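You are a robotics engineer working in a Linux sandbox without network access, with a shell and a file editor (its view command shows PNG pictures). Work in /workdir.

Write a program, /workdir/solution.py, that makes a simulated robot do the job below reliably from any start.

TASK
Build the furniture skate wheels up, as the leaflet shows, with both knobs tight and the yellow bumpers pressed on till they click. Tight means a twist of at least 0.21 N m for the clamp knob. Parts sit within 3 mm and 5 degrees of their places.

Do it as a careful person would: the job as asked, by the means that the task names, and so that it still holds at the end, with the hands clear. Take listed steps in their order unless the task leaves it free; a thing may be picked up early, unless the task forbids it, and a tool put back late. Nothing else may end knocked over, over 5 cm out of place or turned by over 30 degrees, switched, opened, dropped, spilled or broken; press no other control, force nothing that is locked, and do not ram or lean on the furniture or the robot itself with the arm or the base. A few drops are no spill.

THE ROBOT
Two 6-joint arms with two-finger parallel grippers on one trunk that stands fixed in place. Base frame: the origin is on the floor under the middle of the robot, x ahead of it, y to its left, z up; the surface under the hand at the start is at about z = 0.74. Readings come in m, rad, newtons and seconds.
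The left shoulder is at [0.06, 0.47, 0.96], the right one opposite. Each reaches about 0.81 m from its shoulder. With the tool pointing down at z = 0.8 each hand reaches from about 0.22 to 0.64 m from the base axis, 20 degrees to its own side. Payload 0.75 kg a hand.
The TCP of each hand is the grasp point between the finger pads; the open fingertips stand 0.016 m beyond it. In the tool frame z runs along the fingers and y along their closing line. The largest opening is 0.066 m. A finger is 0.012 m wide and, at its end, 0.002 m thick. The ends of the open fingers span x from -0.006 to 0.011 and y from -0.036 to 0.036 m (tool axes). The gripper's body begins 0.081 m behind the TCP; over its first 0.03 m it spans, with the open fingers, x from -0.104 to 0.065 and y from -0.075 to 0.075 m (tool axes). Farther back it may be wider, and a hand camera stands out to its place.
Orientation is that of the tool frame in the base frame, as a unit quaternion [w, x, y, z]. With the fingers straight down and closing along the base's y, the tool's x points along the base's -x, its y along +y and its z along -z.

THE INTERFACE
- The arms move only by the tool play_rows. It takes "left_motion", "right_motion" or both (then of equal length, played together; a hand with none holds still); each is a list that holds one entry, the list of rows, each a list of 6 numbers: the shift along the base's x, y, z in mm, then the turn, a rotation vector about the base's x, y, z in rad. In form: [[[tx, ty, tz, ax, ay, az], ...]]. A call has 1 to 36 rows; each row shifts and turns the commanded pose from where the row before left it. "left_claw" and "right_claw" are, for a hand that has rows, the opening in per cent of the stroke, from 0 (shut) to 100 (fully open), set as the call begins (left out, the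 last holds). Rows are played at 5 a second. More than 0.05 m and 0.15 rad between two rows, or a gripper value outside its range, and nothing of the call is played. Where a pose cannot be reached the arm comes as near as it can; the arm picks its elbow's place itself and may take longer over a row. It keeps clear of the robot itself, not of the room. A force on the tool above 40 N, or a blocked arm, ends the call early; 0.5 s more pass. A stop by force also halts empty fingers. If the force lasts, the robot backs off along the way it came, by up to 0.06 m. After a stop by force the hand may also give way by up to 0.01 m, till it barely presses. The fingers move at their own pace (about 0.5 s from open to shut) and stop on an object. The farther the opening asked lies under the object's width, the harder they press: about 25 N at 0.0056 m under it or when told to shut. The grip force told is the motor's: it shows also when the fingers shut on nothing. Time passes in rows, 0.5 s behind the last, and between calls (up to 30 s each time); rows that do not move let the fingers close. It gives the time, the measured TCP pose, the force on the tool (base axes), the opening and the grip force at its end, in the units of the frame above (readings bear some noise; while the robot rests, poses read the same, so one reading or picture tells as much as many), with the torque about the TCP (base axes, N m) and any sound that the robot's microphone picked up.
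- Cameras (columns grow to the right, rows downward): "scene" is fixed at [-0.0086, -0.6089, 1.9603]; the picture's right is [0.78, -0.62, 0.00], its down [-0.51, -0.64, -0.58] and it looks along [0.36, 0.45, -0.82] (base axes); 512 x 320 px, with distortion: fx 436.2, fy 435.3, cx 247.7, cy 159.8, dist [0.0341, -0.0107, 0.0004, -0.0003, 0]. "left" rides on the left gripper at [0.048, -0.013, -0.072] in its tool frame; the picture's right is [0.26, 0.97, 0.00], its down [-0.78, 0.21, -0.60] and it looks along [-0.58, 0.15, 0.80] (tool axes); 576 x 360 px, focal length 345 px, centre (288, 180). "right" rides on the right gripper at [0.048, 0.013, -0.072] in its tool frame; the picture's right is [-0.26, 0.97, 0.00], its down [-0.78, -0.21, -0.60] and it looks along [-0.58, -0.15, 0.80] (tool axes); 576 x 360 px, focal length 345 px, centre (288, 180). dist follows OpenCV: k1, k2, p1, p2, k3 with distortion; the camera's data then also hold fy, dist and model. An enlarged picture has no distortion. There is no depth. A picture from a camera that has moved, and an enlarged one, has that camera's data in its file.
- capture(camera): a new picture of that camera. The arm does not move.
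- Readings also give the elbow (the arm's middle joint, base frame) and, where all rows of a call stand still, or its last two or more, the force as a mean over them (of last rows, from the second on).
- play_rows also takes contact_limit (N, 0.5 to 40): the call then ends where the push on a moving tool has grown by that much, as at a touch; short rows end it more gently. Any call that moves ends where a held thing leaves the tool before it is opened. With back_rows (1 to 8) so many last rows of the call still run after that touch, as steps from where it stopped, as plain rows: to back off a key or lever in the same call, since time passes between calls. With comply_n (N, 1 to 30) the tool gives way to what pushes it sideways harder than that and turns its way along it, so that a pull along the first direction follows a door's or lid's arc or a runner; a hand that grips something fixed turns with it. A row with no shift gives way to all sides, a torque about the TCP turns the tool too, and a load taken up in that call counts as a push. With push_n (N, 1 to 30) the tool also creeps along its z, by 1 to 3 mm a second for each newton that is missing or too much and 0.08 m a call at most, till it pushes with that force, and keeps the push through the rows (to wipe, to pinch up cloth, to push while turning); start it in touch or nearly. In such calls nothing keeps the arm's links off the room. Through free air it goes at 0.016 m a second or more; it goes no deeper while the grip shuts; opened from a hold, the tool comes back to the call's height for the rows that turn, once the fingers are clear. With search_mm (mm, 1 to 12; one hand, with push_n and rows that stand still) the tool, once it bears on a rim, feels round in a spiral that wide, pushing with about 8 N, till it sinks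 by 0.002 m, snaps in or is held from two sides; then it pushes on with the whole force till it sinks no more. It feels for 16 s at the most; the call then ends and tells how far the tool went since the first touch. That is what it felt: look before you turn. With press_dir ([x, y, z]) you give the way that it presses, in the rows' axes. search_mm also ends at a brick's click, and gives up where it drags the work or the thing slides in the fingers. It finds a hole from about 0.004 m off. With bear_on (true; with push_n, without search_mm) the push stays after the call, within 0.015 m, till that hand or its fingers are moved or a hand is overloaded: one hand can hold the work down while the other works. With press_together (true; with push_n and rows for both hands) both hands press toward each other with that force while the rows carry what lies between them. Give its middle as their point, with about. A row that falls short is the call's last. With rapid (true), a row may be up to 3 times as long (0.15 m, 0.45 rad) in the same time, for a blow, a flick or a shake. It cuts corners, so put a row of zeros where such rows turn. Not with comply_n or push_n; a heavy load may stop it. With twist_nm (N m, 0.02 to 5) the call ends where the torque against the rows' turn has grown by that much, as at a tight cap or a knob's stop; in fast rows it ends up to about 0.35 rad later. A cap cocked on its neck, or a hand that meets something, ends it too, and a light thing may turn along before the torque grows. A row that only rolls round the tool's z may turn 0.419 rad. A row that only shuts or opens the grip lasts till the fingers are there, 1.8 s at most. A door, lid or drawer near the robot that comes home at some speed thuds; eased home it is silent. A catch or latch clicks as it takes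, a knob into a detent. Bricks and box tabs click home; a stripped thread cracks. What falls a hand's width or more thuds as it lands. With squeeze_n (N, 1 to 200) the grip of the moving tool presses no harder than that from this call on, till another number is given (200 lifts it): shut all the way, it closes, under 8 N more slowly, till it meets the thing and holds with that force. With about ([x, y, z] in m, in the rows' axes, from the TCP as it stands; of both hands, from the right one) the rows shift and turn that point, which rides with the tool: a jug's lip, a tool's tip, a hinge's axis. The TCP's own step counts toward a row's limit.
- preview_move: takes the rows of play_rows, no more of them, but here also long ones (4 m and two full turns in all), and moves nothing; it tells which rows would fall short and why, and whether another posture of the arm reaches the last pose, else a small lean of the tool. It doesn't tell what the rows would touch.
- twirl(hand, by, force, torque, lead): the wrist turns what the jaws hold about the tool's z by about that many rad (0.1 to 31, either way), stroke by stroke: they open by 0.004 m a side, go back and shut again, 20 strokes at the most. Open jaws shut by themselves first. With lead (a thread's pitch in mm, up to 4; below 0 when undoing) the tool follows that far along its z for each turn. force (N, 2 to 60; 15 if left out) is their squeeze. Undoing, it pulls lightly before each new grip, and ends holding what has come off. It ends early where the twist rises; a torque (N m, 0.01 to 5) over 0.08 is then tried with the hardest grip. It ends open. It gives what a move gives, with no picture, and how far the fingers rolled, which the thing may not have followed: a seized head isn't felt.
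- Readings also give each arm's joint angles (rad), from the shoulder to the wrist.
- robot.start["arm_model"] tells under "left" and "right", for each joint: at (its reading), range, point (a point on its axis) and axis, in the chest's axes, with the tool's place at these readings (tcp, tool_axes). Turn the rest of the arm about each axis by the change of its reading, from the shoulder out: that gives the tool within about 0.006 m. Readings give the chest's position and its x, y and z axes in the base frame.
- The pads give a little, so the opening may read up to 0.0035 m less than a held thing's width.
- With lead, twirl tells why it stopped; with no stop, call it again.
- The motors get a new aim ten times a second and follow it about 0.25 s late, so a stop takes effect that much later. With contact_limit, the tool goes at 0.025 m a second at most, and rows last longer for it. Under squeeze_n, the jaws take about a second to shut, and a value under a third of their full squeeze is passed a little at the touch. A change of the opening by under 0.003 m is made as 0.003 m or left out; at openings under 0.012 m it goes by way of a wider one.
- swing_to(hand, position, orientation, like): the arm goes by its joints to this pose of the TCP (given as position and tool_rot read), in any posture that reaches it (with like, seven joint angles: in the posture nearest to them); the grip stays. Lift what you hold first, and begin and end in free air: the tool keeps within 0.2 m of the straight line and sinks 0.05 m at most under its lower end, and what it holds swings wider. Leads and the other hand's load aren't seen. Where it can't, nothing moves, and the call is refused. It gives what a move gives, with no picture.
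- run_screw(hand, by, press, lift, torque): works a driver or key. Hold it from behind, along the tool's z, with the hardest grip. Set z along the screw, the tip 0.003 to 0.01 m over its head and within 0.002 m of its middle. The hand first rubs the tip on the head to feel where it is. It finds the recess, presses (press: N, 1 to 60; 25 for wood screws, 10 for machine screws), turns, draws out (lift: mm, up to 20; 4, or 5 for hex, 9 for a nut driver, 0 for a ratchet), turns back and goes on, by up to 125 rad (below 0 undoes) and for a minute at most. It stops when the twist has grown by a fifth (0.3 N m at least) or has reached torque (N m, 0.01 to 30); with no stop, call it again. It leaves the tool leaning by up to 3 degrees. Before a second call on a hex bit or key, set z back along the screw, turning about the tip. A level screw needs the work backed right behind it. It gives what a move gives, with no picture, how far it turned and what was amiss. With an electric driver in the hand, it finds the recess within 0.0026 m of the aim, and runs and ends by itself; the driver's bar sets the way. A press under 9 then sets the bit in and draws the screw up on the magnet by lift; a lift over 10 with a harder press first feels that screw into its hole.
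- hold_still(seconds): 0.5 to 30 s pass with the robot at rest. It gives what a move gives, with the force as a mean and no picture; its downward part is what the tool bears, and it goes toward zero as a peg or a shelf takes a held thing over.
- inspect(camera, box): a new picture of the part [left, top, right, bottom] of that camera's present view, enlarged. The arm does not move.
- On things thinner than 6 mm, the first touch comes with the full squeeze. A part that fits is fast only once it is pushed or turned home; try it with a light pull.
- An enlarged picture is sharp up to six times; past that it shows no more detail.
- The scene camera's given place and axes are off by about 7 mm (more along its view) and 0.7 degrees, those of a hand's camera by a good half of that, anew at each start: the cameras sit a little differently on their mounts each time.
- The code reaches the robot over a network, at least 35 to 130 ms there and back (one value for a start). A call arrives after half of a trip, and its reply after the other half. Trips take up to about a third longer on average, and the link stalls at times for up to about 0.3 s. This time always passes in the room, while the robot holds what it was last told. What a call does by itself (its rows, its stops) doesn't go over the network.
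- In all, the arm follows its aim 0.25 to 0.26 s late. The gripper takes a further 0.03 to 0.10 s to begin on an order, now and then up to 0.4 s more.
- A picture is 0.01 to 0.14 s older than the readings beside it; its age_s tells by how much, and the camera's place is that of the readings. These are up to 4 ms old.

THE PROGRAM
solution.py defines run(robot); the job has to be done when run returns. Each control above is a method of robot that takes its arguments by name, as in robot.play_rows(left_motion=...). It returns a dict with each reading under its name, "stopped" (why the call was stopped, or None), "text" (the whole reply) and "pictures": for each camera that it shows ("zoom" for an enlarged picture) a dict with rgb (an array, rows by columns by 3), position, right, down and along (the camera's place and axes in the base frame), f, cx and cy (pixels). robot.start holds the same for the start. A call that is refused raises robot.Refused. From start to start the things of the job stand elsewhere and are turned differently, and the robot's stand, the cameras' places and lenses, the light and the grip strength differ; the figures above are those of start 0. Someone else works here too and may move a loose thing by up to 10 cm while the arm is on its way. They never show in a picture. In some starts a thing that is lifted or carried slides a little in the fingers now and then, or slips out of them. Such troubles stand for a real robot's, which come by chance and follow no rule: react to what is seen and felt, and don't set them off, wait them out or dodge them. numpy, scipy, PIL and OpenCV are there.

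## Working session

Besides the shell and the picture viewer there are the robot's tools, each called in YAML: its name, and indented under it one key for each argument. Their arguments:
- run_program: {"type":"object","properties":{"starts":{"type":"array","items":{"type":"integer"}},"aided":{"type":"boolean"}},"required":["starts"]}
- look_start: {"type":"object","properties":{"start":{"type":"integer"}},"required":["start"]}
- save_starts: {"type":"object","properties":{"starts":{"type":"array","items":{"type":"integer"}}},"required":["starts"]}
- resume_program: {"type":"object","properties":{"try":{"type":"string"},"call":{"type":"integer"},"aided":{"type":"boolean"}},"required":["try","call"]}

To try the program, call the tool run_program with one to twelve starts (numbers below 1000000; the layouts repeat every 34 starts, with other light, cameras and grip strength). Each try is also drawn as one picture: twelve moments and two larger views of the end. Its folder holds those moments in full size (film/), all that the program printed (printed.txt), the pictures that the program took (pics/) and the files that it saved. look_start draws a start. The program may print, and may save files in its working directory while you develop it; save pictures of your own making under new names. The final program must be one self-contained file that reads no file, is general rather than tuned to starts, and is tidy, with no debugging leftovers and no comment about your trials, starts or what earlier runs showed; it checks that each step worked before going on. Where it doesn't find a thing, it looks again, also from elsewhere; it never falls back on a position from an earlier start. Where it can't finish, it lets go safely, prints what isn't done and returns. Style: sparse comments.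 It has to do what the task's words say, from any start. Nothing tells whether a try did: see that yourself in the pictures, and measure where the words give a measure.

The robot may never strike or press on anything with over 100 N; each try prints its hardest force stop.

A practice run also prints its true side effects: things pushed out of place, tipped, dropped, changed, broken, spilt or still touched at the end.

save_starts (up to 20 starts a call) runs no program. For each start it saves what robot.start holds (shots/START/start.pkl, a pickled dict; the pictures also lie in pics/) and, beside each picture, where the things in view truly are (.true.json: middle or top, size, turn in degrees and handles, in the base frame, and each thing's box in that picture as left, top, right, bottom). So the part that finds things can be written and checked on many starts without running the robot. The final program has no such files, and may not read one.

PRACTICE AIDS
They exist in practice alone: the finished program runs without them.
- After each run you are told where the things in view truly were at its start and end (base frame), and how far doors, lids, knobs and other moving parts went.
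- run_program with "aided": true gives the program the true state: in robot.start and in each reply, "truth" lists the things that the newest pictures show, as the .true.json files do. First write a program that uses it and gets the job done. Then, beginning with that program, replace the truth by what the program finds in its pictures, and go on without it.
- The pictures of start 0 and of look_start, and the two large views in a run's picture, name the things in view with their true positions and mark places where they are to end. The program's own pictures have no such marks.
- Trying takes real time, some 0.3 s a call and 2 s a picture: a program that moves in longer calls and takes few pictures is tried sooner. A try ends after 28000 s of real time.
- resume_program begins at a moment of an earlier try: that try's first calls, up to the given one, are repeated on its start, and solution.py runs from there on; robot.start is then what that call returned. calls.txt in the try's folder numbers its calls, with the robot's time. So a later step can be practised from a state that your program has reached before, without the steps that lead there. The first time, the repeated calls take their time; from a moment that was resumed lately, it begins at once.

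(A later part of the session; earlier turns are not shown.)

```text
truly, at the end (base frame, m): castor middle [0.599, 0.064, 0.796], turned -90.0 degrees; castor middle [0.471, 0.065, 0.796], turned 89.0 degrees; castor middle [0.598, -0.105, 0.796], turned -90.0 degrees; castor middle [0.47, -0.105, 0.796], turned -90.0 degrees; keeper bar middle [0.535, 0.064, 0.784], turned -90.0 degrees; keeper bar middle [0.534, -0.104, 0.784], turned 90.0 degrees; corner bumper middle [0.447, 0.117, 0.785], turned -152.0 degrees; corner bumper middle [0.621, 0.117, 0.785], turned 175.0 degrees; corner bumper middle [0.621, -0.157, 0.785], turned 89.0 degrees; corner bumper middle [0.447, -0.157, 0.785], turned -150.0 degrees; clamp knob middle [0.534, 0.065, 0.803], turned -89.0 degrees; clamp knob middle [0.534, -0.105, 0.803], turned 107.0 degrees; orange t-shirt middle [0.521, -0.621, 0.772], its own corners (two of the hem, then the upper outer ends) [[0.436, -0.635, 0.742], [0.513, -0.617, 0.741], [0.569, -0.719, 0.741], [0.464, -0.547, 0.741]], the middle of its top edge [0.611, -0.649, 0.742], 20% lying open; towel middle [0.522, 0.636, 0.761], its own corners [[0.486, 0.609, 0.743], [0.572, 0.531, 0.743], [0.551, 0.792, 0.745], [0.388, 0.637, 0.744]], 30% lying open
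truly, parts that move: castor wheel turns from 0 (shut) to 360 (open) degrees: -0 at the start, -0 to -0 on the way, -0 at the end; castor wheel turns from 0 (shut) to 360 (open) degrees: -0 at the start, -0 to -0 on the way, -0 at the end; castor wheel turns from 0 (shut) to 360 (open) degrees: -0 at the start, -0 to 0.2 on the way, 0.2 at the end; castor wheel turns from 0 (shut) to 360 (open) degrees: 3.5 at the start, 3.5 to 5.5 on the way, 5.5 at the end; castor wheel turns from 0 (shut) to 360 (open) degrees: -0.7 at the start, -0.7 to -0.7 on the way, -0.7 at the end; castor wheel turns from 0 (shut) to 360 (open) degrees: -1 at the start, -1 to -1 on the way, -1 at the end; castor wheel turns from 0 (shut) to 360 (open) degrees: -2.3 at the start, -2.3 to -2.3 on the way, -2.3 at the end; castor wheel turns from 0 (shut) to 360 (open) degrees: -2.3 at the start, -2.3 to -2.3 on the way, -2.3 at the end
The skate is built.

start 136: the program ran to its end; ended at 1129 s after 643 calls; force stops 0; side effects: none; picture: runs/029_start136/film.png
truly, at the start (base frame, m): castor middle [0.52, 0.215, 0.775], turned -90.0 degrees; castor middle [0.66, 0.281, 0.775], turned 97.0 degrees; castor middle [0.52, -0.255, 0.775], turned -90.0 degrees; castor middle [0.705, -0.318, 0.771], turned 1.0 degrees; keeper bar middle [0.565, 0.305, 0.76], turned -90.0 degrees; keeper bar middle [0.609, -0.318, 0.76], turned -93.0 degrees; corner bumper middle [0.388, 0.203, 0.764], turned -142.0 degrees; corner bumper middle [0.351, 0.339, 0.75], turned 42.0 degrees; corner bumper middle [0.409, -0.248, 0.764], turned -58.0 degrees; corner bumper middle [0.476, -0.341, 0.764], turned 85.0 degrees; clamp knob middle [0.503, 0.38, 0.767], turned -155.0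 degrees; clamp knob middle [0.611, -0.255, 0.767], turned 125.0 degrees; castor wheel middle [0.52, 0.215, 0.788], turned to -0.0 degrees (shut 0.0, open 360.0); skate deck middle [0.535, -0.02, 0.777], turned -90.0 degrees; castor wheel middle [0.52, -0.255, 0.788], turned to -0.0 degrees (shut 0.0, open 360.0); skate job board middle [0.535, -0.02, 0.752], turned -90.0 degrees
truly, at the end (base frame, m): castor middle [0.47, 0.064, 0.796], turned -90.0 degrees; castor middle [0.599, 0.064, 0.796], turned 90.0 degrees; castor middle [0.599, -0.106, 0.796], turned -90.0 degrees; castor middle [0.47, -0.106, 0.796], turned 91.0 degrees; keeper bar middle [0.535, 0.064, 0.784], turned -90.0 degrees; keeper bar middle [0.535, -0.106, 0.784], turned -91.0 degrees; corner bumper middle [0.622, 0.117, 0.785], turned -126.0 degrees; corner bumper middle [0.448, 0.117, 0.785], turned 11.0 degrees; corner bumper middle [0.448, -0.157, 0.785], turned -40.0 degrees; corner bumper middle [0.622, -0.157, 0.785], turned 100.0 degrees; clamp knob middle [0.535, 0.065, 0.803], turned 116.0 degrees; clamp knob middle [0.535, -0.105, 0.803], turned 84.0 degrees; orange t-shirt middle [0.521, -0.621, 0.772], its own corners (two of the hem, then the upper outer ends) [[0.436, -0.635, 0.742], [0.513, -0.617, 0.741], [0.569, -0.719, 0.741], [0.464, -0.547, 0.741]], the middle of its top edge [0.611, -0.649, 0.742], 20% lying open; towel middle [0.522, 0.636, 0.761], its own corners [[0.486, 0.609, 0.743], [0.572, 0.531, 0.743], [0.551, 0.792, 0.745], [0.388, 0.637, 0.744]], 30% lying open
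truly, parts that move: castor wheel turns from 0 (shut) to 360 (open) degrees: -0 at the start, -0.4 to -0 on the way, -0.4 at the end; castor wheel turns from 0 (shut) to 360 (open) degrees: -0 at the start, -0.6 to -0 on the way, -0.6 at the end; castor wheel turns from 0 (shut) to 360 (open) degrees: 0 at the start, 0 to 0 on the way, -0 at the end; castor wheel turns from 0 (shut) to 360 (open) degrees: -19 at the start, -19 to -19 on the way, -19 at the end; castor wheel turns from 0 (shut) to 360 (open) degrees: -0.3 at the start, -0.3 to -0.3 on the way, -0.3 at the end; castor wheel turns from 0 (shut) to 360 (open) degrees: -1.9 at the start, -1.9 to -1.8 on the way, -1.8 at the end; castor wheel turns from 0 (shut) to 360 (open) degrees: -1.8 at the start, -1.8 to -1.8 on the way, -1.8 at the end; castor wheel turns from 0 (shut) to 360 (open) degrees: -1.8 at the start, -1.8 to -1.8 on the way, -1.8 at the end
The skate is built.

start 137: the program ran to its end; ended at 1111 s after 620 calls; force stops 0; side effects: none; picture: runs/029_start137/film.png
truly, at the start (base frame, m): castor middle [0.52, 0.215, 0.775], turned -90.0 degrees; castor middle [0.654, 0.25, 0.775], turned 108.0 degrees; castor middle [0.52, -0.255, 0.775], turned -90.0 degrees; castor middle [0.647, -0.332, 0.775], turned -104.0 degrees; keeper bar middle [0.562, 0.375, 0.76], turned 71.0 degrees; keeper bar middle [0.514, -0.395, 0.76], turned 73.0 degrees; corner bumper middle [0.398, 0.215, 0.764], turned -145.0 degrees; corner bumper middle [0.364, 0.352, 0.757], turned -180.0 degrees; corner bumper middle [0.43, -0.245, 0.764], turned 90.0 degrees; corner bumper middle [0.357, -0.333, 0.75], turned 144.0 degrees; clamp knob middle [0.667, 0.321, 0.767],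 turned -139.0 degrees; clamp knob middle [0.597, -0.41, 0.767], turned 86.0 degrees; castor wheel middle [0.52, 0.215, 0.788], turned to 0.0 degrees (shut 0.0, open 360.0); skate deck middle [0.535, -0.02, 0.777], turned -90.0 degrees; skate job board middle [0.535, -0.02, 0.752], turned -90.0 degrees; castor wheel middle [0.52, -0.255, 0.788], turned to 0.0 degrees (shut 0.0, open 360.0)
truly, at the end (base frame, m): castor middle [0.599, 0.065, 0.796], turned -90.0 degrees; castor middle [0.472, 0.066, 0.796], turned 90.0 degrees; castor middle [0.471, -0.104, 0.796], turned -89.0 degrees; corner bumper middle [0.622, 0.118, 0.785], turned -129.0 degrees; corner bumper middle [0.448, 0.117, 0.785], turned 154.0 degrees; orange t-shirt middle [0.521, -0.621, 0.772], its own corners (two of the hem, then the upper outer ends) [[0.436, -0.635, 0.742], [0.513, -0.617, 0.741], [0.569, -0.719, 0.741], [0.464, -0.547, 0.741]], the middle of its top edge [0.611, -0.649, 0.742], 20% lying open; towel middle [0.522, 0.636, 0.761], its own corners [[0.486, 0.609, 0.743], [0.572, 0.531, 0.743], [0.551, 0.792, 0.745], [0.388, 0.637, 0.744]], 30% lying open
truly, parts that move: castor wheel turns from 0 (shut) to 360 (open) degrees: 0 at the start, 0 to 0.8 on the way, 0.8 at the end; castor wheel turns from 0 (shut) to 360 (open) degrees: 0 at the start, 0 to 0 on the way, 0 at the end; castor wheel turns from 0 (shut) to 360 (open) degrees: -0 at the start, -0 to -0 on the way, -0 at the end; castor wheel turns from 0 (shut) to 360 (open) degrees: 0 at the start, 0 to 0.6 on the way, 0.6 at the end; castor wheel turns from 0 (shut) to 360 (open) degrees: -2 at the start, -2 to -2 on the way, -2 at the end; castor wheel turns from 0 (shut) to 360 (open) degrees: -2.5 at the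 start, -2.5 to -2.5 on the way, -2.5 at the end; castor wheel turns from 0 (shut) to 360 (open) degrees: -2.5 at the start, -2.5 to -2.5 on the way, -2.5 at the end; castor wheel turns from 0 (shut) to 360 (open) degrees: -2.5 at the start, -2.5 to -2.5 on the way, -2.5 at the end
bumper: it has shifted too far in the fingers
The skate is built.

start 138: the program ran to its end; ended at 1107 s after 608 calls; force stops 0; side effects: none; picture: runs/029_start138/film.png
truly, at the start (base frame, m): castor middle [0.52, 0.265, 0.775], turned -90.0 degrees; castor middle [0.7, 0.297, 0.773], turned -132.0 degrees; castor middle [0.67, -0.252, 0.775], turned 152.0 degrees; castor middle [0.664, -0.351, 0.775], turned 160.0 degrees; keeper bar middle [0.641, 0.437, 0.76], turned 9.0 degrees; keeper bar middle [0.501, -0.337, 0.76], turned -156.0 degrees; corner bumper middle [0.354, 0.254, 0.75], turned 172.0 degrees; corner bumper middle [0.36, 0.328, 0.75], turned -60.0 degrees; corner bumper middle [0.418, -0.21, 0.764], turned -30.0 degrees; corner bumper middle [0.35, -0.289, 0.75], turned -93.0 degrees; clamp knob middle [0.564, 0.395, 0.767], turned 41.0 degrees; clamp knob middle [0.592, -0.333, 0.767], turned 1.0 degrees; castor wheel middle [0.52, 0.265, 0.788], turned to -0.0 degrees (shut 0.0, open 360.0); skate deck middle [0.535, 0.03, 0.777], turned -90.0 degrees; skate job board middle [0.535, 0.03, 0.752], turned -90.0 degrees; castor wheel middle [0.67, -0.252, 0.788], turned to -0.0 degrees (shut 0.0, open 360.0)
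truly, at the end (base frame, m): castor middle [0.599, 0.115, 0.796], turned -90.0 degrees; castor middle [0.471, 0.114, 0.796], turned -90.0 degrees; castor middle [0.471, -0.055, 0.796], turned -90.0 degrees; castor middle [0.6, -0.055, 0.796], turned -90.0 degrees; keeper bar middle [0.536, 0.115, 0.784], turned 90.0 degrees; keeper bar middle [0.535, -0.055, 0.784], turned -90.0 degrees; corner bumper middle [0.448, 0.166, 0.785], turned -89.0 degrees; corner bumper middle [0.448, -0.108, 0.785], turned -121.0 degrees; clamp knob middle [0.535, 0.114, 0.803], turned -37.0 degrees; clamp knob middle [0.535, -0.056, 0.803], turned -28.0 degrees; orange t-shirt middle [0.521, -0.571, 0.772], its own corners (two of the hem, then the upper outer ends) [[0.436, -0.585, 0.742], [0.513, -0.567, 0.741], [0.569, -0.669, 0.741], [0.464, -0.497, 0.741]], the middle of its top edge [0.611, -0.599, 0.742], 20% lying open
truly, parts that move: castor wheel turns from 0 (shut) to 360 (open) degrees: -0 at the start, -0 to 0.7 on the way, 0.7 at the end; castor wheel turns from 0 (shut) to 360 (open) degrees: -0 at the start, -0 to -0 on the way, 0 at the end; castor wheel turns from 0 (shut) to 360 (open) degrees: -0 at the start, -0 to 49.1 on the way, 49.1 at the end; castor wheel turns from 0 (shut) to 360 (open) degrees: -0 at the start, -0 to -0 on the way, -0 at the end; castor wheel turns from 0 (shut) to 360 (open) degrees: 7.1 at the start, 7.1 to 7.1 on the way, 7.1 at the end; castor wheel turns from 0 (shut) to 360 (open) degrees: 4 at the start, 4 to 4 on the way, 4 at the end; castor wheel turns from 0 (shut) to 360 (open) degrees: 4.2 at the start, 4.2 to 4.2 on the way, 4.2 at the end; castor wheel turns from 0 (shut) to 360 (open) degrees: 9.7 at the start, 9.7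 to 9.7 on the way, 9.7 at the end
castor: it has shifted too far in the fingers
The skate is built.

start 140: the program ran to its end; ended at 1394 s after 864 calls; force stops 0; side effects: none; picture: runs/029_start140/film.png
truly, at the start (base frame, m): castor middle [0.52, 0.165, 0.775], turned -90.0 degrees; castor middle [0.52, 0.324, 0.775], turned 24.0 degrees; castor middle [0.52, -0.305, 0.775], turned -90.0 degrees; castor middle [0.621, -0.321, 0.775], turned -80.0 degrees; keeper bar middle [0.68, 0.168, 0.76], turned 8.0 degrees; keeper bar middle [0.673, -0.435, 0.76], turned 157.0 degrees; corner bumper middle [0.43, 0.155, 0.764], turned 90.0 degrees; corner bumper middle [0.398, 0.212, 0.764], turned -54.0 degrees; corner bumper middle [0.43, -0.295, 0.764], turned 90.0 degrees; corner bumper middle [0.36, -0.308, 0.757], turned 98.0 degrees; clamp knob middle [0.646, 0.301, 0.767], turned -96.0 degrees; clamp knob middle [0.596, -0.46, 0.767], turned -30.0 degrees; castor wheel middle [0.52, 0.165, 0.788], turned to -0.0 degrees (shut 0.0, open 360.0); skate deck middle [0.535, -0.07, 0.777], turned -90.0 degrees; skate job board middle [0.535, -0.07, 0.752], turned -90.0 degrees; castor wheel middle [0.52, 0.324, 0.788], turned to 0.0 degrees (shut 0.0, open 360.0)
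truly, at the end (base frame, m): castor middle [0.6, 0.013, 0.796], turned -90.0 degrees; castor middle [0.472, 0.014, 0.796], turned -90.0 degrees; castor middle [0.6, -0.157, 0.796], turned -90.0 degrees; castor middle [0.472, -0.156, 0.796], turned -90.0 degrees; keeper bar middle [0.537, 0.013, 0.784], turned 89.0 degrees; keeper bar middle [0.537, -0.156, 0.784], turned 89.0 degrees; corner bumper middle [0.623, 0.066, 0.785], turned 134.0 degrees; corner bumper middle [0.449, 0.066, 0.785], turned -71.0 degrees; corner bumper middle [0.623, -0.208, 0.785], turned 90.0 degrees; corner bumper middle [0.449, -0.208, 0.785], turned 47.0 degrees; clamp knob middle [0.536, 0.014, 0.803], turned -178.0 degrees; clamp knob middle [0.536, -0.156, 0.803], turned -48.0 degrees; towel middle [0.522, 0.586, 0.761], its own corners [[0.486, 0.559, 0.743], [0.572, 0.481, 0.743], [0.551, 0.742, 0.745], [0.388, 0.587, 0.744]], 30% lying open; orange t-shirt middle [0.521, -0.671, 0.772], its own corners (two of the hem, then the upper outer ends) [[0.436, -0.685, 0.742], [0.513, -0.667, 0.741], [0.569, -0.769, 0.741], [0.464, -0.597, 0.741]], the middle of its top edge [0.611, -0.699, 0.742], 20% lying open
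truly, parts that move: castor wheel turns from 0 (shut) to 360 (open) degrees: -0 at the start, -0 to -0 on the way, -0 at the end; castor wheel turns from 0 (shut) to 360 (open) degrees: 0 at the start, 0 to 0.7 on the way, 0.7 at the end; castor wheel turns from 0 (shut) to 360 (open) degrees: -0 at the start, -0 to -0 on the way, -0 at the end; castor wheel turns from 0 (shut) to 360 (open) degrees: -0 at the start, -0 to -0 on the way, -0 at the end; castor wheel turns from 0 (shut) to 360 (open) degrees: -0.8 at the start, -0.8 to -0.8 on the way, -0.8 at the end; castor wheel turns from 0 (shut) to 360 (open) degrees: -1 at the start, -1 to -1 on the way, -1 at the end; castor wheel turns from 0 (shut) to 360 (open) degrees: -1.2 at the start, -1.2 to -1.2 on the way, -1.2 at the end; castor wheel turns from 0 (shut) to 360 (open) degrees: -1.2 at the start, -1.2 to -1.2 on the way, -1.2 at the end
The skate is built.

start 141: the program ran to its end; ended at 1339 s after 857 calls; force stops 0; side effects: none; picture: runs/029_start141/film.png
truly, at the start (base frame, m): castor middle [0.52, 0.165, 0.775], turned -90.0 degrees; castor middle [0.63, 0.165, 0.775], turned -90.0 degrees; castor middle [0.52, -0.305, 0.775], turned -90.0 degrees; castor middle [0.63, -0.305, 0.775], turned -90.0 degrees; keeper bar middle [0.663, 0.233, 0.76], turned -86.0 degrees; keeper bar middle [0.647, -0.489, 0.76], turned -48.0 degrees; corner bumper middle [0.4, 0.17, 0.764], turned 147.0 degrees; corner bumper middle [0.485, 0.265, 0.764], turned 108.0 degrees; corner bumper middle [0.347, -0.317, 0.75], turned 29.0 degrees; corner bumper middle [0.405, -0.439, 0.764], turned -102.0 degrees; clamp knob middle [0.533, 0.359, 0.767], turned -115.0 degrees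; clamp knob middle [0.512, -0.483, 0.767], turned -163.0 degrees; castor wheel middle [0.52, -0.305, 0.788], turned to -0.0 degrees (shut 0.0, open 360.0); castor wheel middle [0.52, 0.165, 0.788], turned to 0.0 degrees (shut 0.0, open 360.0); castor wheel middle [0.63, -0.305, 0.788], turned to -0.0 degrees (shut 0.0, open 360.0); skate deck middle [0.535, -0.07, 0.777], turned -90.0 degrees
truly, at the end (base frame, m): castor middle [0.472, 0.016, 0.796], turned -90.0 degrees; castor middle [0.599, 0.015, 0.796], turned -90.0 degrees; castor middle [0.599, -0.154, 0.796], turned -90.0 degrees; castor middle [0.471, -0.154, 0.796], turned -90.0 degrees; keeper bar middle [0.535, 0.015, 0.784], turned -91.0 degrees; keeper bar middle [0.536, -0.153, 0.784], turned -90.0 degrees; corner bumper middle [0.448, 0.068, 0.785], turned 132.0 degrees; corner bumper middle [0.622, 0.068, 0.785], turned 157.0 degrees; corner bumper middle [0.448, -0.206, 0.785], turned 61.0 degrees; corner bumper middle [0.622, -0.206, 0.785], turned -88.0 degrees; clamp knob middle [0.535, 0.016, 0.803], turned 146.0 degrees; clamp knob middle [0.535, -0.154, 0.803], turned -161.0 degrees; towel middle [0.522, 0.586, 0.761], its own corners [[0.486, 0.559, 0.743], [0.572, 0.481, 0.743], [0.551, 0.742, 0.745], [0.388, 0.587, 0.744]], 30% lying open; orange t-shirt middle [0.521, -0.671, 0.772], its own corners (two of the hem, then the upper outer ends) [[0.436, -0.685, 0.742], [0.513, -0.667, 0.741], [0.569, -0.769, 0.741], [0.464, -0.597, 0.741]], the middle of its top edge [0.611, -0.699, 0.742], 20% lying open
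truly, parts that move: castor wheel turns from 0 (shut) to 360 (open) degrees: -0 at the start, -0 to -0 on the way, -0 at the end; castor wheel turns from 0 (shut) to 360 (open) degrees: 0 at the start, 0 to 0 on the way, 0 at the end; castor wheel turns from 0 (shut) to 360 (open) degrees: -0 at the start, -0 to -0 on the way, -0 at the end; castor wheel turns from 0 (shut) to 360 (open) degrees: -0 at the start, -0 to -0 on the way, 0 at the end; castor wheel turns from 0 (shut) to 360 (open) degrees: 0.3 at the start, 0.3 to 0.3 on the way, 0.3 at the end; castor wheel turns from 0 (shut) to 360 (open) degrees: 0.4 at the start, 0.4 to 0.4 on the way, 0.4 at the end; castor wheel turns from 0 (shut) to 360 (open) degrees: -3.6 at the start, -3.6 to -3.6 on the way, -3.6 at the end; castor wheel turns from 0 (shut) to 360 (open) degrees: -3.6 at the start, -3.6 to -3.6 on the way, -3.6 at the end
The skate is built.

start 144: the program ran to its end; ended at 1102 s after 646 calls; force stops 0; side effects: none; picture: runs/029_start144/film.png
truly, at the start (base frame, m): castor middle [0.52, 0.165, 0.775], turned -90.0 degrees; castor middle [0.686, 0.197, 0.775], turned -48.0 degrees; castor middle [0.52, -0.305, 0.775], turned -90.0 degrees; castor middle [0.657, -0.327, 0.775], turned 25.0 degrees; keeper bar middle [0.653, 0.342, 0.76], turned 84.0 degrees; keeper bar middle [0.565, -0.395, 0.76], turned -90.0 degrees; corner bumper middle [0.43, 0.155, 0.764], turned 90.0 degrees; corner bumper middle [0.349, 0.212, 0.75], turned -21.0 degrees; corner bumper middle [0.437, -0.482, 0.764], turned -166.0 degrees; corner bumper middle [0.442, -0.328, 0.764], turned 37.0 degrees; clamp knob middle [0.609, 0.251, 0.767], turned -153.0 degrees;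 clamp knob middle [0.666, -0.47, 0.767], turned -64.0 degrees; castor wheel middle [0.52, 0.165, 0.788], turned to 0.0 degrees (shut 0.0, open 360.0); castor wheel middle [0.52, -0.305, 0.788], turned to 0.0 degrees (shut 0.0, open 360.0); skate deck middle [0.535, -0.07, 0.777], turned -90.0 degrees; skate job board middle [0.535, -0.07, 0.752], turned -90.0 degrees
truly, at the end (base frame, m): castor middle [0.599, 0.015, 0.796], turned -90.0 degrees; castor middle [0.472, 0.016, 0.796], turned -90.0 degrees; castor middle [0.599, -0.155, 0.796], turned -90.0 degrees; castor middle [0.471, -0.154, 0.796], turned 90.0 degrees; keeper bar middle [0.535, 0.015, 0.784], turned 89.0 degrees; keeper bar middle [0.535, -0.155, 0.784], turned -91.0 degrees; corner bumper middle [0.622, 0.067, 0.785], turned 136.0 degrees; corner bumper middle [0.448, 0.067, 0.785], turned -32.0 degrees; corner bumper middle [0.448, -0.207, 0.785], turned -122.0 degrees; clamp knob middle [0.535, 0.015, 0.803], turned 106.0 degrees; clamp knob middle [0.535, -0.155, 0.803], turned -84.0 degrees; orange t-shirt middle [0.521, -0.671, 0.772], its own corners (two of the hem, then the upper outer ends) [[0.436, -0.685, 0.742], [0.513, -0.667, 0.741], [0.569, -0.769, 0.741], [0.464, -0.597, 0.741]], the middle of its top edge [0.611, -0.699, 0.742], 20% lying open
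truly, parts that move: castor wheel turns from 0 (shut) to 360 (open) degrees: 0 at the start, 0 to 0.7 on the way, 0.7 at the end; castor wheel turns from 0 (shut) to 360 (open) degrees: 0 at the start, 0 to 0 on the way, 0 at the end; castor wheel turns from 0 (shut) to 360 (open) degrees: 0 at the start, 0 to 0 on the way, -0 at the end; castor wheel turns from 0 (shut) to 360 (open) degrees: -0 at the start, -0 to 0.2 on the way, 0.2 at the end; castor wheel turns from 0 (shut) to 360 (open) degrees: -0.3 at the start, -0.3 to -0.3 on the way, -0.3 at the end; castor wheel turns from 0 (shut) to 360 (open) degrees: -0.3 at the start, -0.3 to -0.3 on the way, -0.3 at the end; castor wheel turns from 0 (shut) to 360 (open) degrees: -0.6 at the start, -0.6 to -0.6 on the way, -0.6 at the end; castor wheel turns from 0 (shut) to 360 (open) degrees: -0.6 at the start, -0.6 to -0.6 on the way, -0.6 at the end
The skate is built.

start 145: the program ran to its end; ended at 1142 s after 646 calls; force stops 0; side effects: none; picture: runs/029_start145/film.png
truly, at the start (base frame, m): castor middle [0.512, 0.212, 0.775], turned -145.0 degrees; castor middle [0.63, 0.215, 0.775], turned -90.0 degrees; castor middle [0.52, -0.255, 0.775], turned -90.0 degrees; castor middle [0.704, -0.348, 0.772], turned -20.0 degrees; keeper bar middle [0.624, 0.315, 0.76], turned 167.0 degrees; keeper bar middle [0.604, -0.271, 0.76], turned 156.0 degrees; corner bumper middle [0.43, 0.205, 0.764], turned 90.0 degrees; corner bumper middle [0.361, 0.342, 0.75], turned -135.0 degrees; corner bumper middle [0.43, -0.245, 0.764], turned 90.0 degrees; corner bumper middle [0.354, -0.321, 0.75], turned -123.0 degrees; clamp knob middle [0.533, -0.434, 0.767], turned 87.0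 degrees; castor wheel middle [0.52, -0.255, 0.788], turned to -0.0 degrees (shut 0.0, open 360.0); castor wheel middle [0.512, 0.212, 0.788], turned to -0.0 degrees (shut 0.0, open 360.0); skate deck middle [0.535, -0.02, 0.777], turned -90.0 degrees; skate job board middle [0.535, -0.02, 0.752], turned -90.0 degrees
truly, at the end (base frame, m): castor middle [0.471, 0.066, 0.796], turned 90.0 degrees; castor middle [0.599, 0.065, 0.796], turned -90.0 degrees; castor middle [0.599, -0.105, 0.796], turned -90.0 degrees; castor middle [0.47, -0.105, 0.796], turned 90.0 degrees; keeper bar middle [0.534, 0.066, 0.784], turned 90.0 degrees; keeper bar middle [0.536, -0.104, 0.784], turned 90.0 degrees; corner bumper middle [0.622, 0.117, 0.785], turned 107.0 degrees; corner bumper middle [0.448, 0.117, 0.785], turned -90.0 degrees; corner bumper middle [0.622, -0.157, 0.785], turned 89.0 degrees; corner bumper middle [0.448, -0.157, 0.785], turned -109.0 degrees; clamp knob middle [0.535, 0.065, 0.803], turned 107.0 degrees; clamp knob middle [0.535, -0.105, 0.803], turned 59.0 degrees; orange t-shirt middle [0.521, -0.621, 0.772], its own corners (two of the hem, then the upper outer ends) [[0.436, -0.635, 0.742], [0.513, -0.617, 0.741], [0.569, -0.719, 0.741], [0.464, -0.547, 0.741]], the middle of its top edge [0.611, -0.649, 0.742], 20% lying open; towel middle [0.522, 0.636, 0.761], its own corners [[0.486, 0.609, 0.743], [0.572, 0.531, 0.743], [0.551, 0.792, 0.745], [0.388, 0.637, 0.744]], 30% lying open
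truly, parts that move: castor wheel turns from 0 (shut) to 360 (open) degrees: -0 at the start, -0 to -0 on the way, -0 at the end; castor wheel turns from 0 (shut) to 360 (open) degrees: -0 at the start, -0.1 to -0 on the way, -0.1 at the end; castor wheel turns from 0 (shut) to 360 (open) degrees: -0 at the start, -0 to -0 on the way, -0 at the end; castor wheel turns from 0 (shut) to 360 (open) degrees: -6.8 at the start, -6.8 to -6.3 on the way, -6.3 at the end; castor wheel turns from 0 (shut) to 360 (open) degrees: -0.8 at the start, -0.8 to -0.8 on the way, -0.8 at the end; castor wheel turns from 0 (shut) to 360 (open) degrees: -0.6 at the start, -0.6 to -0.6 on the way, -0.6 at the end; castor wheel turns from 0 (shut) to 360 (open) degrees: -1.3 at the start, -17.7 to -1.2 on the way, -17.7 at the end; castor wheel turns from 0 (shut) to 360 (open) degrees: -1.3 at the start, -1.3 to -1.3 on the way, -1.3 at the end
castor: stopped in row 3 (left hand): the held thing left the tool; the commanded pose is now the measured one
The skate is built.

start 146: the program ran to its end; ended at 1224 s after 688 calls; force stops 0; side effects: none; picture: runs/029_start146/film.png
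truly, at the start (base frame, m): castor middle [0.515, 0.279, 0.775], turned -171.0 degrees; castor middle [0.542, 0.467, 0.775], turned -167.0 degrees; castor middle [0.546, -0.213, 0.775], turned 86.0 degrees; castor middle [0.667, -0.249, 0.775], turned 2.0 degrees; keeper bar middle [0.565, 0.355, 0.76], turned -90.0 degrees; keeper bar middle [0.663, -0.383, 0.76], turned 148.0 degrees; corner bumper middle [0.392, 0.261, 0.764], turned 63.0 degrees; corner bumper middle [0.347, 0.332, 0.75], turned 55.0 degrees; corner bumper middle [0.342, -0.206, 0.75], turned -60.0 degrees; corner bumper middle [0.466, -0.347, 0.764], turned -66.0 degrees; clamp knob middle [0.675, 0.387, 0.767], turned 92.0 degrees; clamp knob middle [0.531, -0.361, 0.767], turned 177.0 degrees; castor wheel middle [0.515, 0.279, 0.788], turned to 0.0 degrees (shut 0.0, open 360.0); skate deck middle [0.535, 0.03, 0.777], turned -90.0 degrees; skate job board middle [0.535, 0.03, 0.752], turned -90.0 degrees; castor wheel middle [0.546, -0.213, 0.788], turned to 0.0 degrees (shut 0.0, open 360.0)
truly, at the end (base frame, m): castor middle [0.47, 0.115, 0.796], turned 90.0 degrees; castor middle [0.598, 0.115, 0.796], turned 90.0 degrees; castor middle [0.598, -0.055, 0.796], turned 90.0 degrees; castor middle [0.47, -0.055, 0.796], turned 90.0 degrees; keeper bar middle [0.534, 0.116, 0.784], turned -90.0 degrees; keeper bar middle [0.534, -0.054, 0.784], turned 89.0 degrees; corner bumper middle [0.621, 0.167, 0.785], turned 78.0 degrees; corner bumper middle [0.447, 0.167, 0.785], turned 27.0 degrees; corner bumper middle [0.447, -0.107, 0.785], turned -41.0 degrees; corner bumper middle [0.621, -0.107, 0.785], turned -53.0 degrees; clamp knob middle [0.534, 0.115, 0.803], turned 23.0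 degrees; clamp knob middle [0.534, -0.055, 0.803], turned 152.0 degrees; orange t-shirt middle [0.521, -0.57, 0.772], its own corners (two of the hem, then the upper outer ends) [[0.436, -0.585, 0.742], [0.513, -0.567, 0.741], [0.569, -0.669, 0.741], [0.464, -0.497, 0.741]], the middle of its top edge [0.611, -0.598, 0.742], 20% lying open; towel middle [0.522, 0.686, 0.761], its own corners [[0.486, 0.659, 0.743], [0.571, 0.581, 0.743], [0.55, 0.843, 0.745], [0.388, 0.687, 0.744]], 30% lying open
truly, parts that move: castor wheel turns from 0 (shut) to 360 (open) degrees: 0 at the start, 0 to 0.4 on the way, 0.4 at the end; castor wheel turns from 0 (shut) to 360 (open) degrees: 0 at the start, 0 to 0 on the way, 0 at the end; castor wheel turns from 0 (shut) to 360 (open) degrees: 0 at the start, 0 to 0 on the way, 0 at the end; castor wheel turns from 0 (shut) to 360 (open) degrees: -0 at the start, -0 to -0 on the way, 0 at the end; castor wheel turns from 0 (shut) to 360 (open) degrees: 0 at the start, 0 to 0.2 on the way, 0.2 at the end; castor wheel turns from 0 (shut) to 360 (open) degrees: 0.4 at the start, 0.4 to 0.4 on the way, 0.4 at the end; castor wheel turns from 0 (shut) to 360 (open) degrees: 0.1 at the start, 0.1 to 0.1 on the way, 0.1 at the end; castor wheel turns from 0 (shut) to 360 (open) degrees: 15.2 at the start, 15.2 to 15.2 on the way, 15.2 at the end
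The skate is built.
```

```bash
cd /workdir; python3 - <<'E'
import cv2,glob,os,numpy as np
rows=[]
for s in (134,137,138,144):
    d='/workdir/runs/029_start%d'%s
    fs=sorted(glob.glob(d+'/pics/*.png'),key=lambda f:int(os.path.basename(f).split('_')[0]))
    ims=[cv2.resize(cv2.imread(f),(230,144),interpolation=cv2.INTER_AREA) for f in fs[-17:]+[sorted(glob.glob(d+'/film/*.png'))[-1]]]
    cv2.putText(ims[0],str(s),(4,18),0,.6,(255,255,255),2); rows+=[np.hstack(ims[:9]),np.hstack(ims[9:])]
cv2.imwrite('/workdir/v/m.png',np.vstack(rows))
E
cmp solution.py final.py && cmp solution.py runs/029_start146/solution.py && echo same; cat runs/027_start*/printed.txt runs/029_start*/printed.txt | sed 's/stopped in row.*left the tool.*/left the tool/' | sort | uniq -c
```

```text
same
      1 Not fitted: 1 x castor, 2 x keeper bar, 2 x clamp knob, 4 x bumper.
      1 Stopped: a castor could not be fitted.
     23 The skate is built.
      1 bumper: it has shifted too far in the fingers
      1 bumper: it is not where it was put
      1 bumper: the fingers did not close on it
      1 castor: it has shifted too far in the fingers
      2 castor: it is no longer where it was
      1 castor: it lies otherwise than it seemed
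      3 castor: left the tool
     16 castor: no way was found to bring it there
      1 castor: the fingers did not close on it
      1 clamp knob: the fingers did not close on it
      1 keeper bar: it could not be brought over its place
      1 keeper bar: left the tool
      2 keeper bar: no way was found to bring it there
      2 keeper bar: the fingers did not close on it
```

View /workdir/v/m.png

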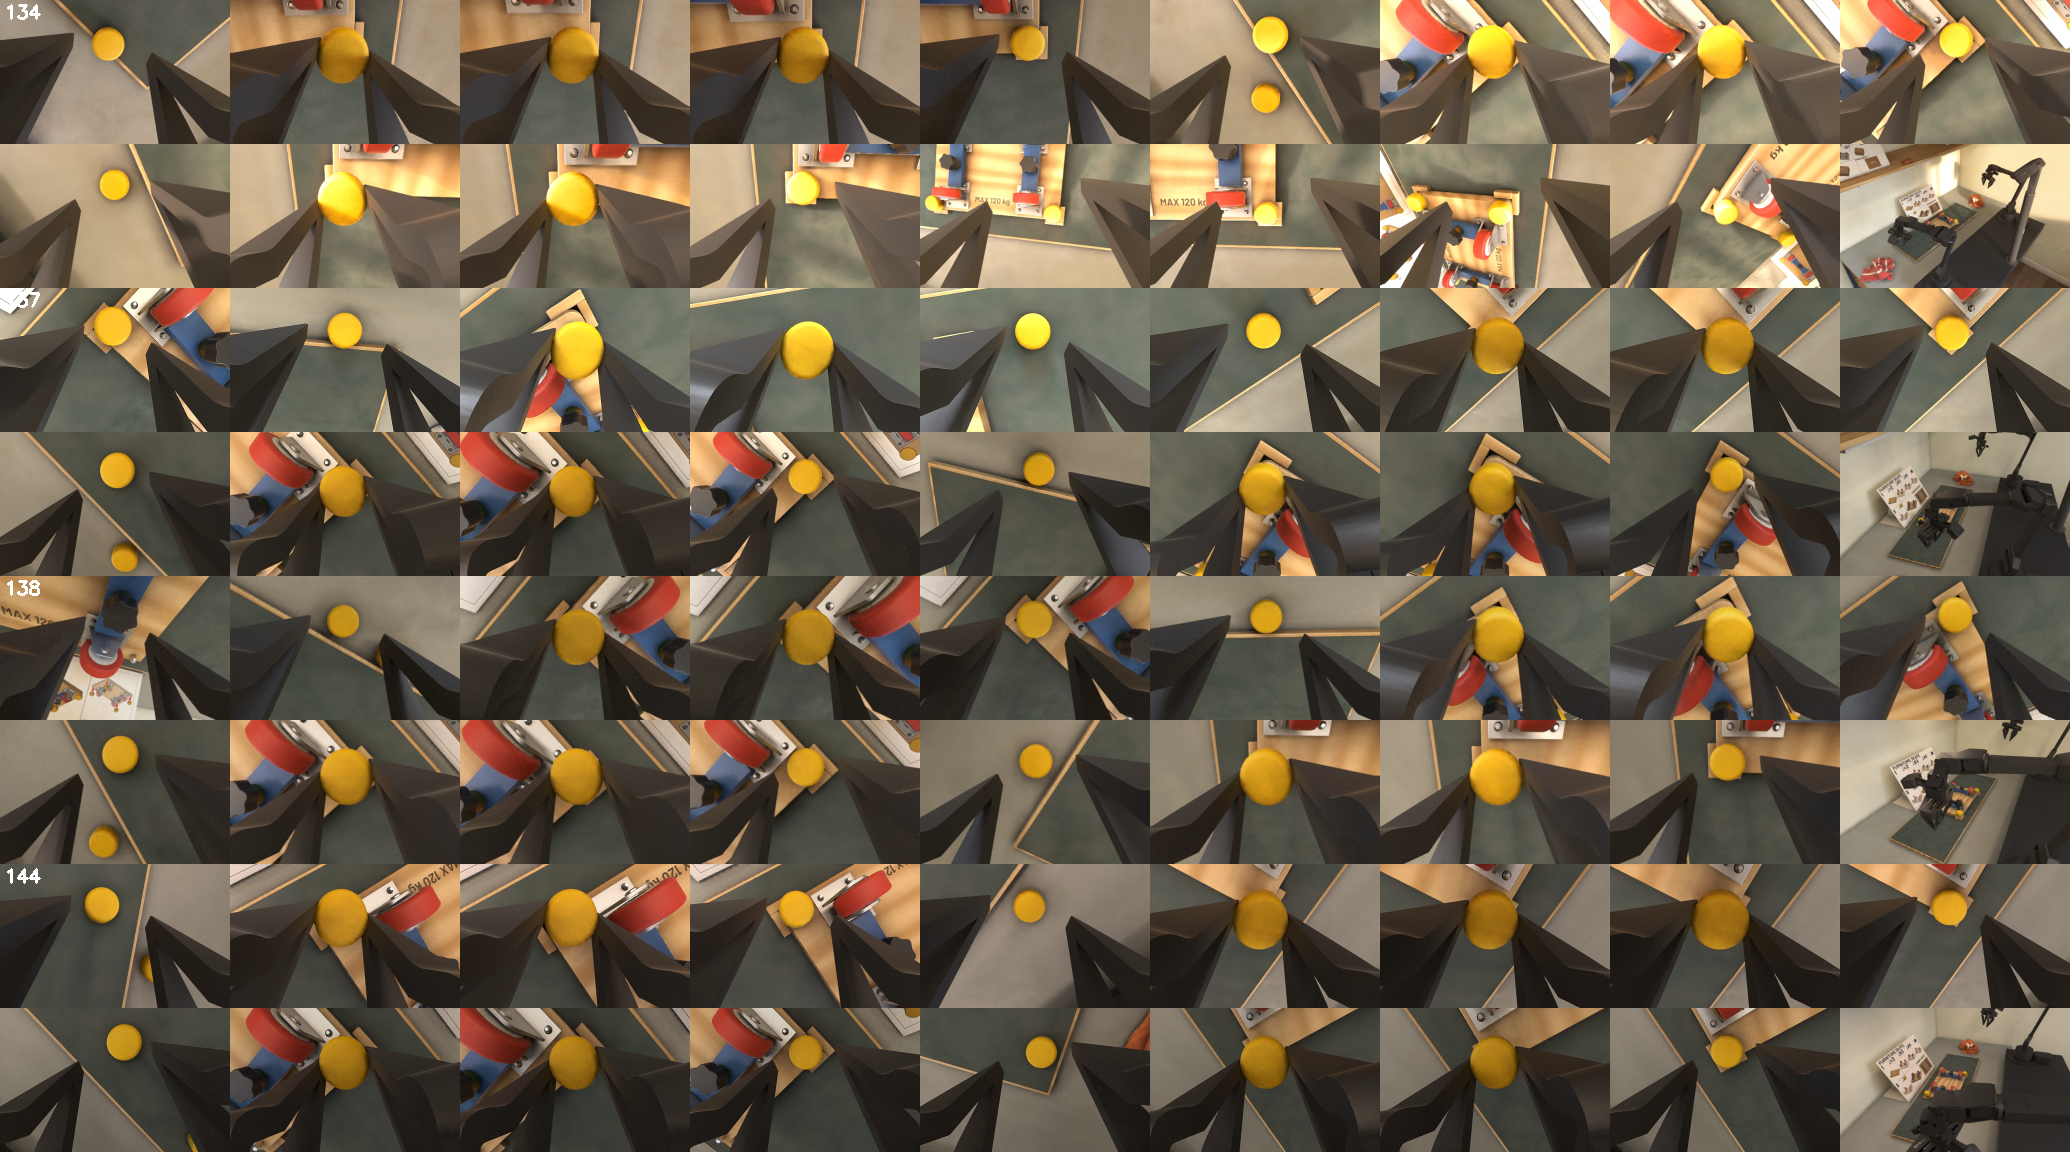

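```bash
cd /workdir && md5sum solution.py final.py final_027.py && python3 -m py_compile solution.py && wc -l solution.py && grep -nE "open\(|pickle|truth|imwrite|\.save\(|np\.load" solution.py | head; grep -nE "#" solution.py | head -60
```

```text
947e65bc820de7954fa43e8795390d83  solution.py
947e65bc820de7954fa43e8795390d83  final.py
947e65bc820de7954fa43e8795390d83  final_027.py
1842 solution.py
28:# ---------------------------------------------------------------- geometry
134:# ---------------------------------------------------------------- shapes
224:# The deck's frame: origin in the middle of its top, x along its short side.
246:# A part's frame: origin in the middle of its underside, z up, x along the axle or the bar.
258:# What stands round the board: the leaflet, the wall, and odds and ends beyond both ends.
292:# ---------------------------------------------------------------- pictures
454:# ---------------------------------------------------------------- arm
544:    # ---- where it is
593:    # ---- moving
721:    # ---- its camera
758:# ---------------------------------------------------------------- parts
894:# ---------------------------------------------------------------- finding things
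934:    # On a shaded table a knob stands out only by being darker still.
1079:# ---------------------------------------------------------------- choosing grasps
1148:# ---------------------------------------------------------------- the job
1693:            # The hand bears down a little all the while, so as not to lift the deck out of its jig.
```

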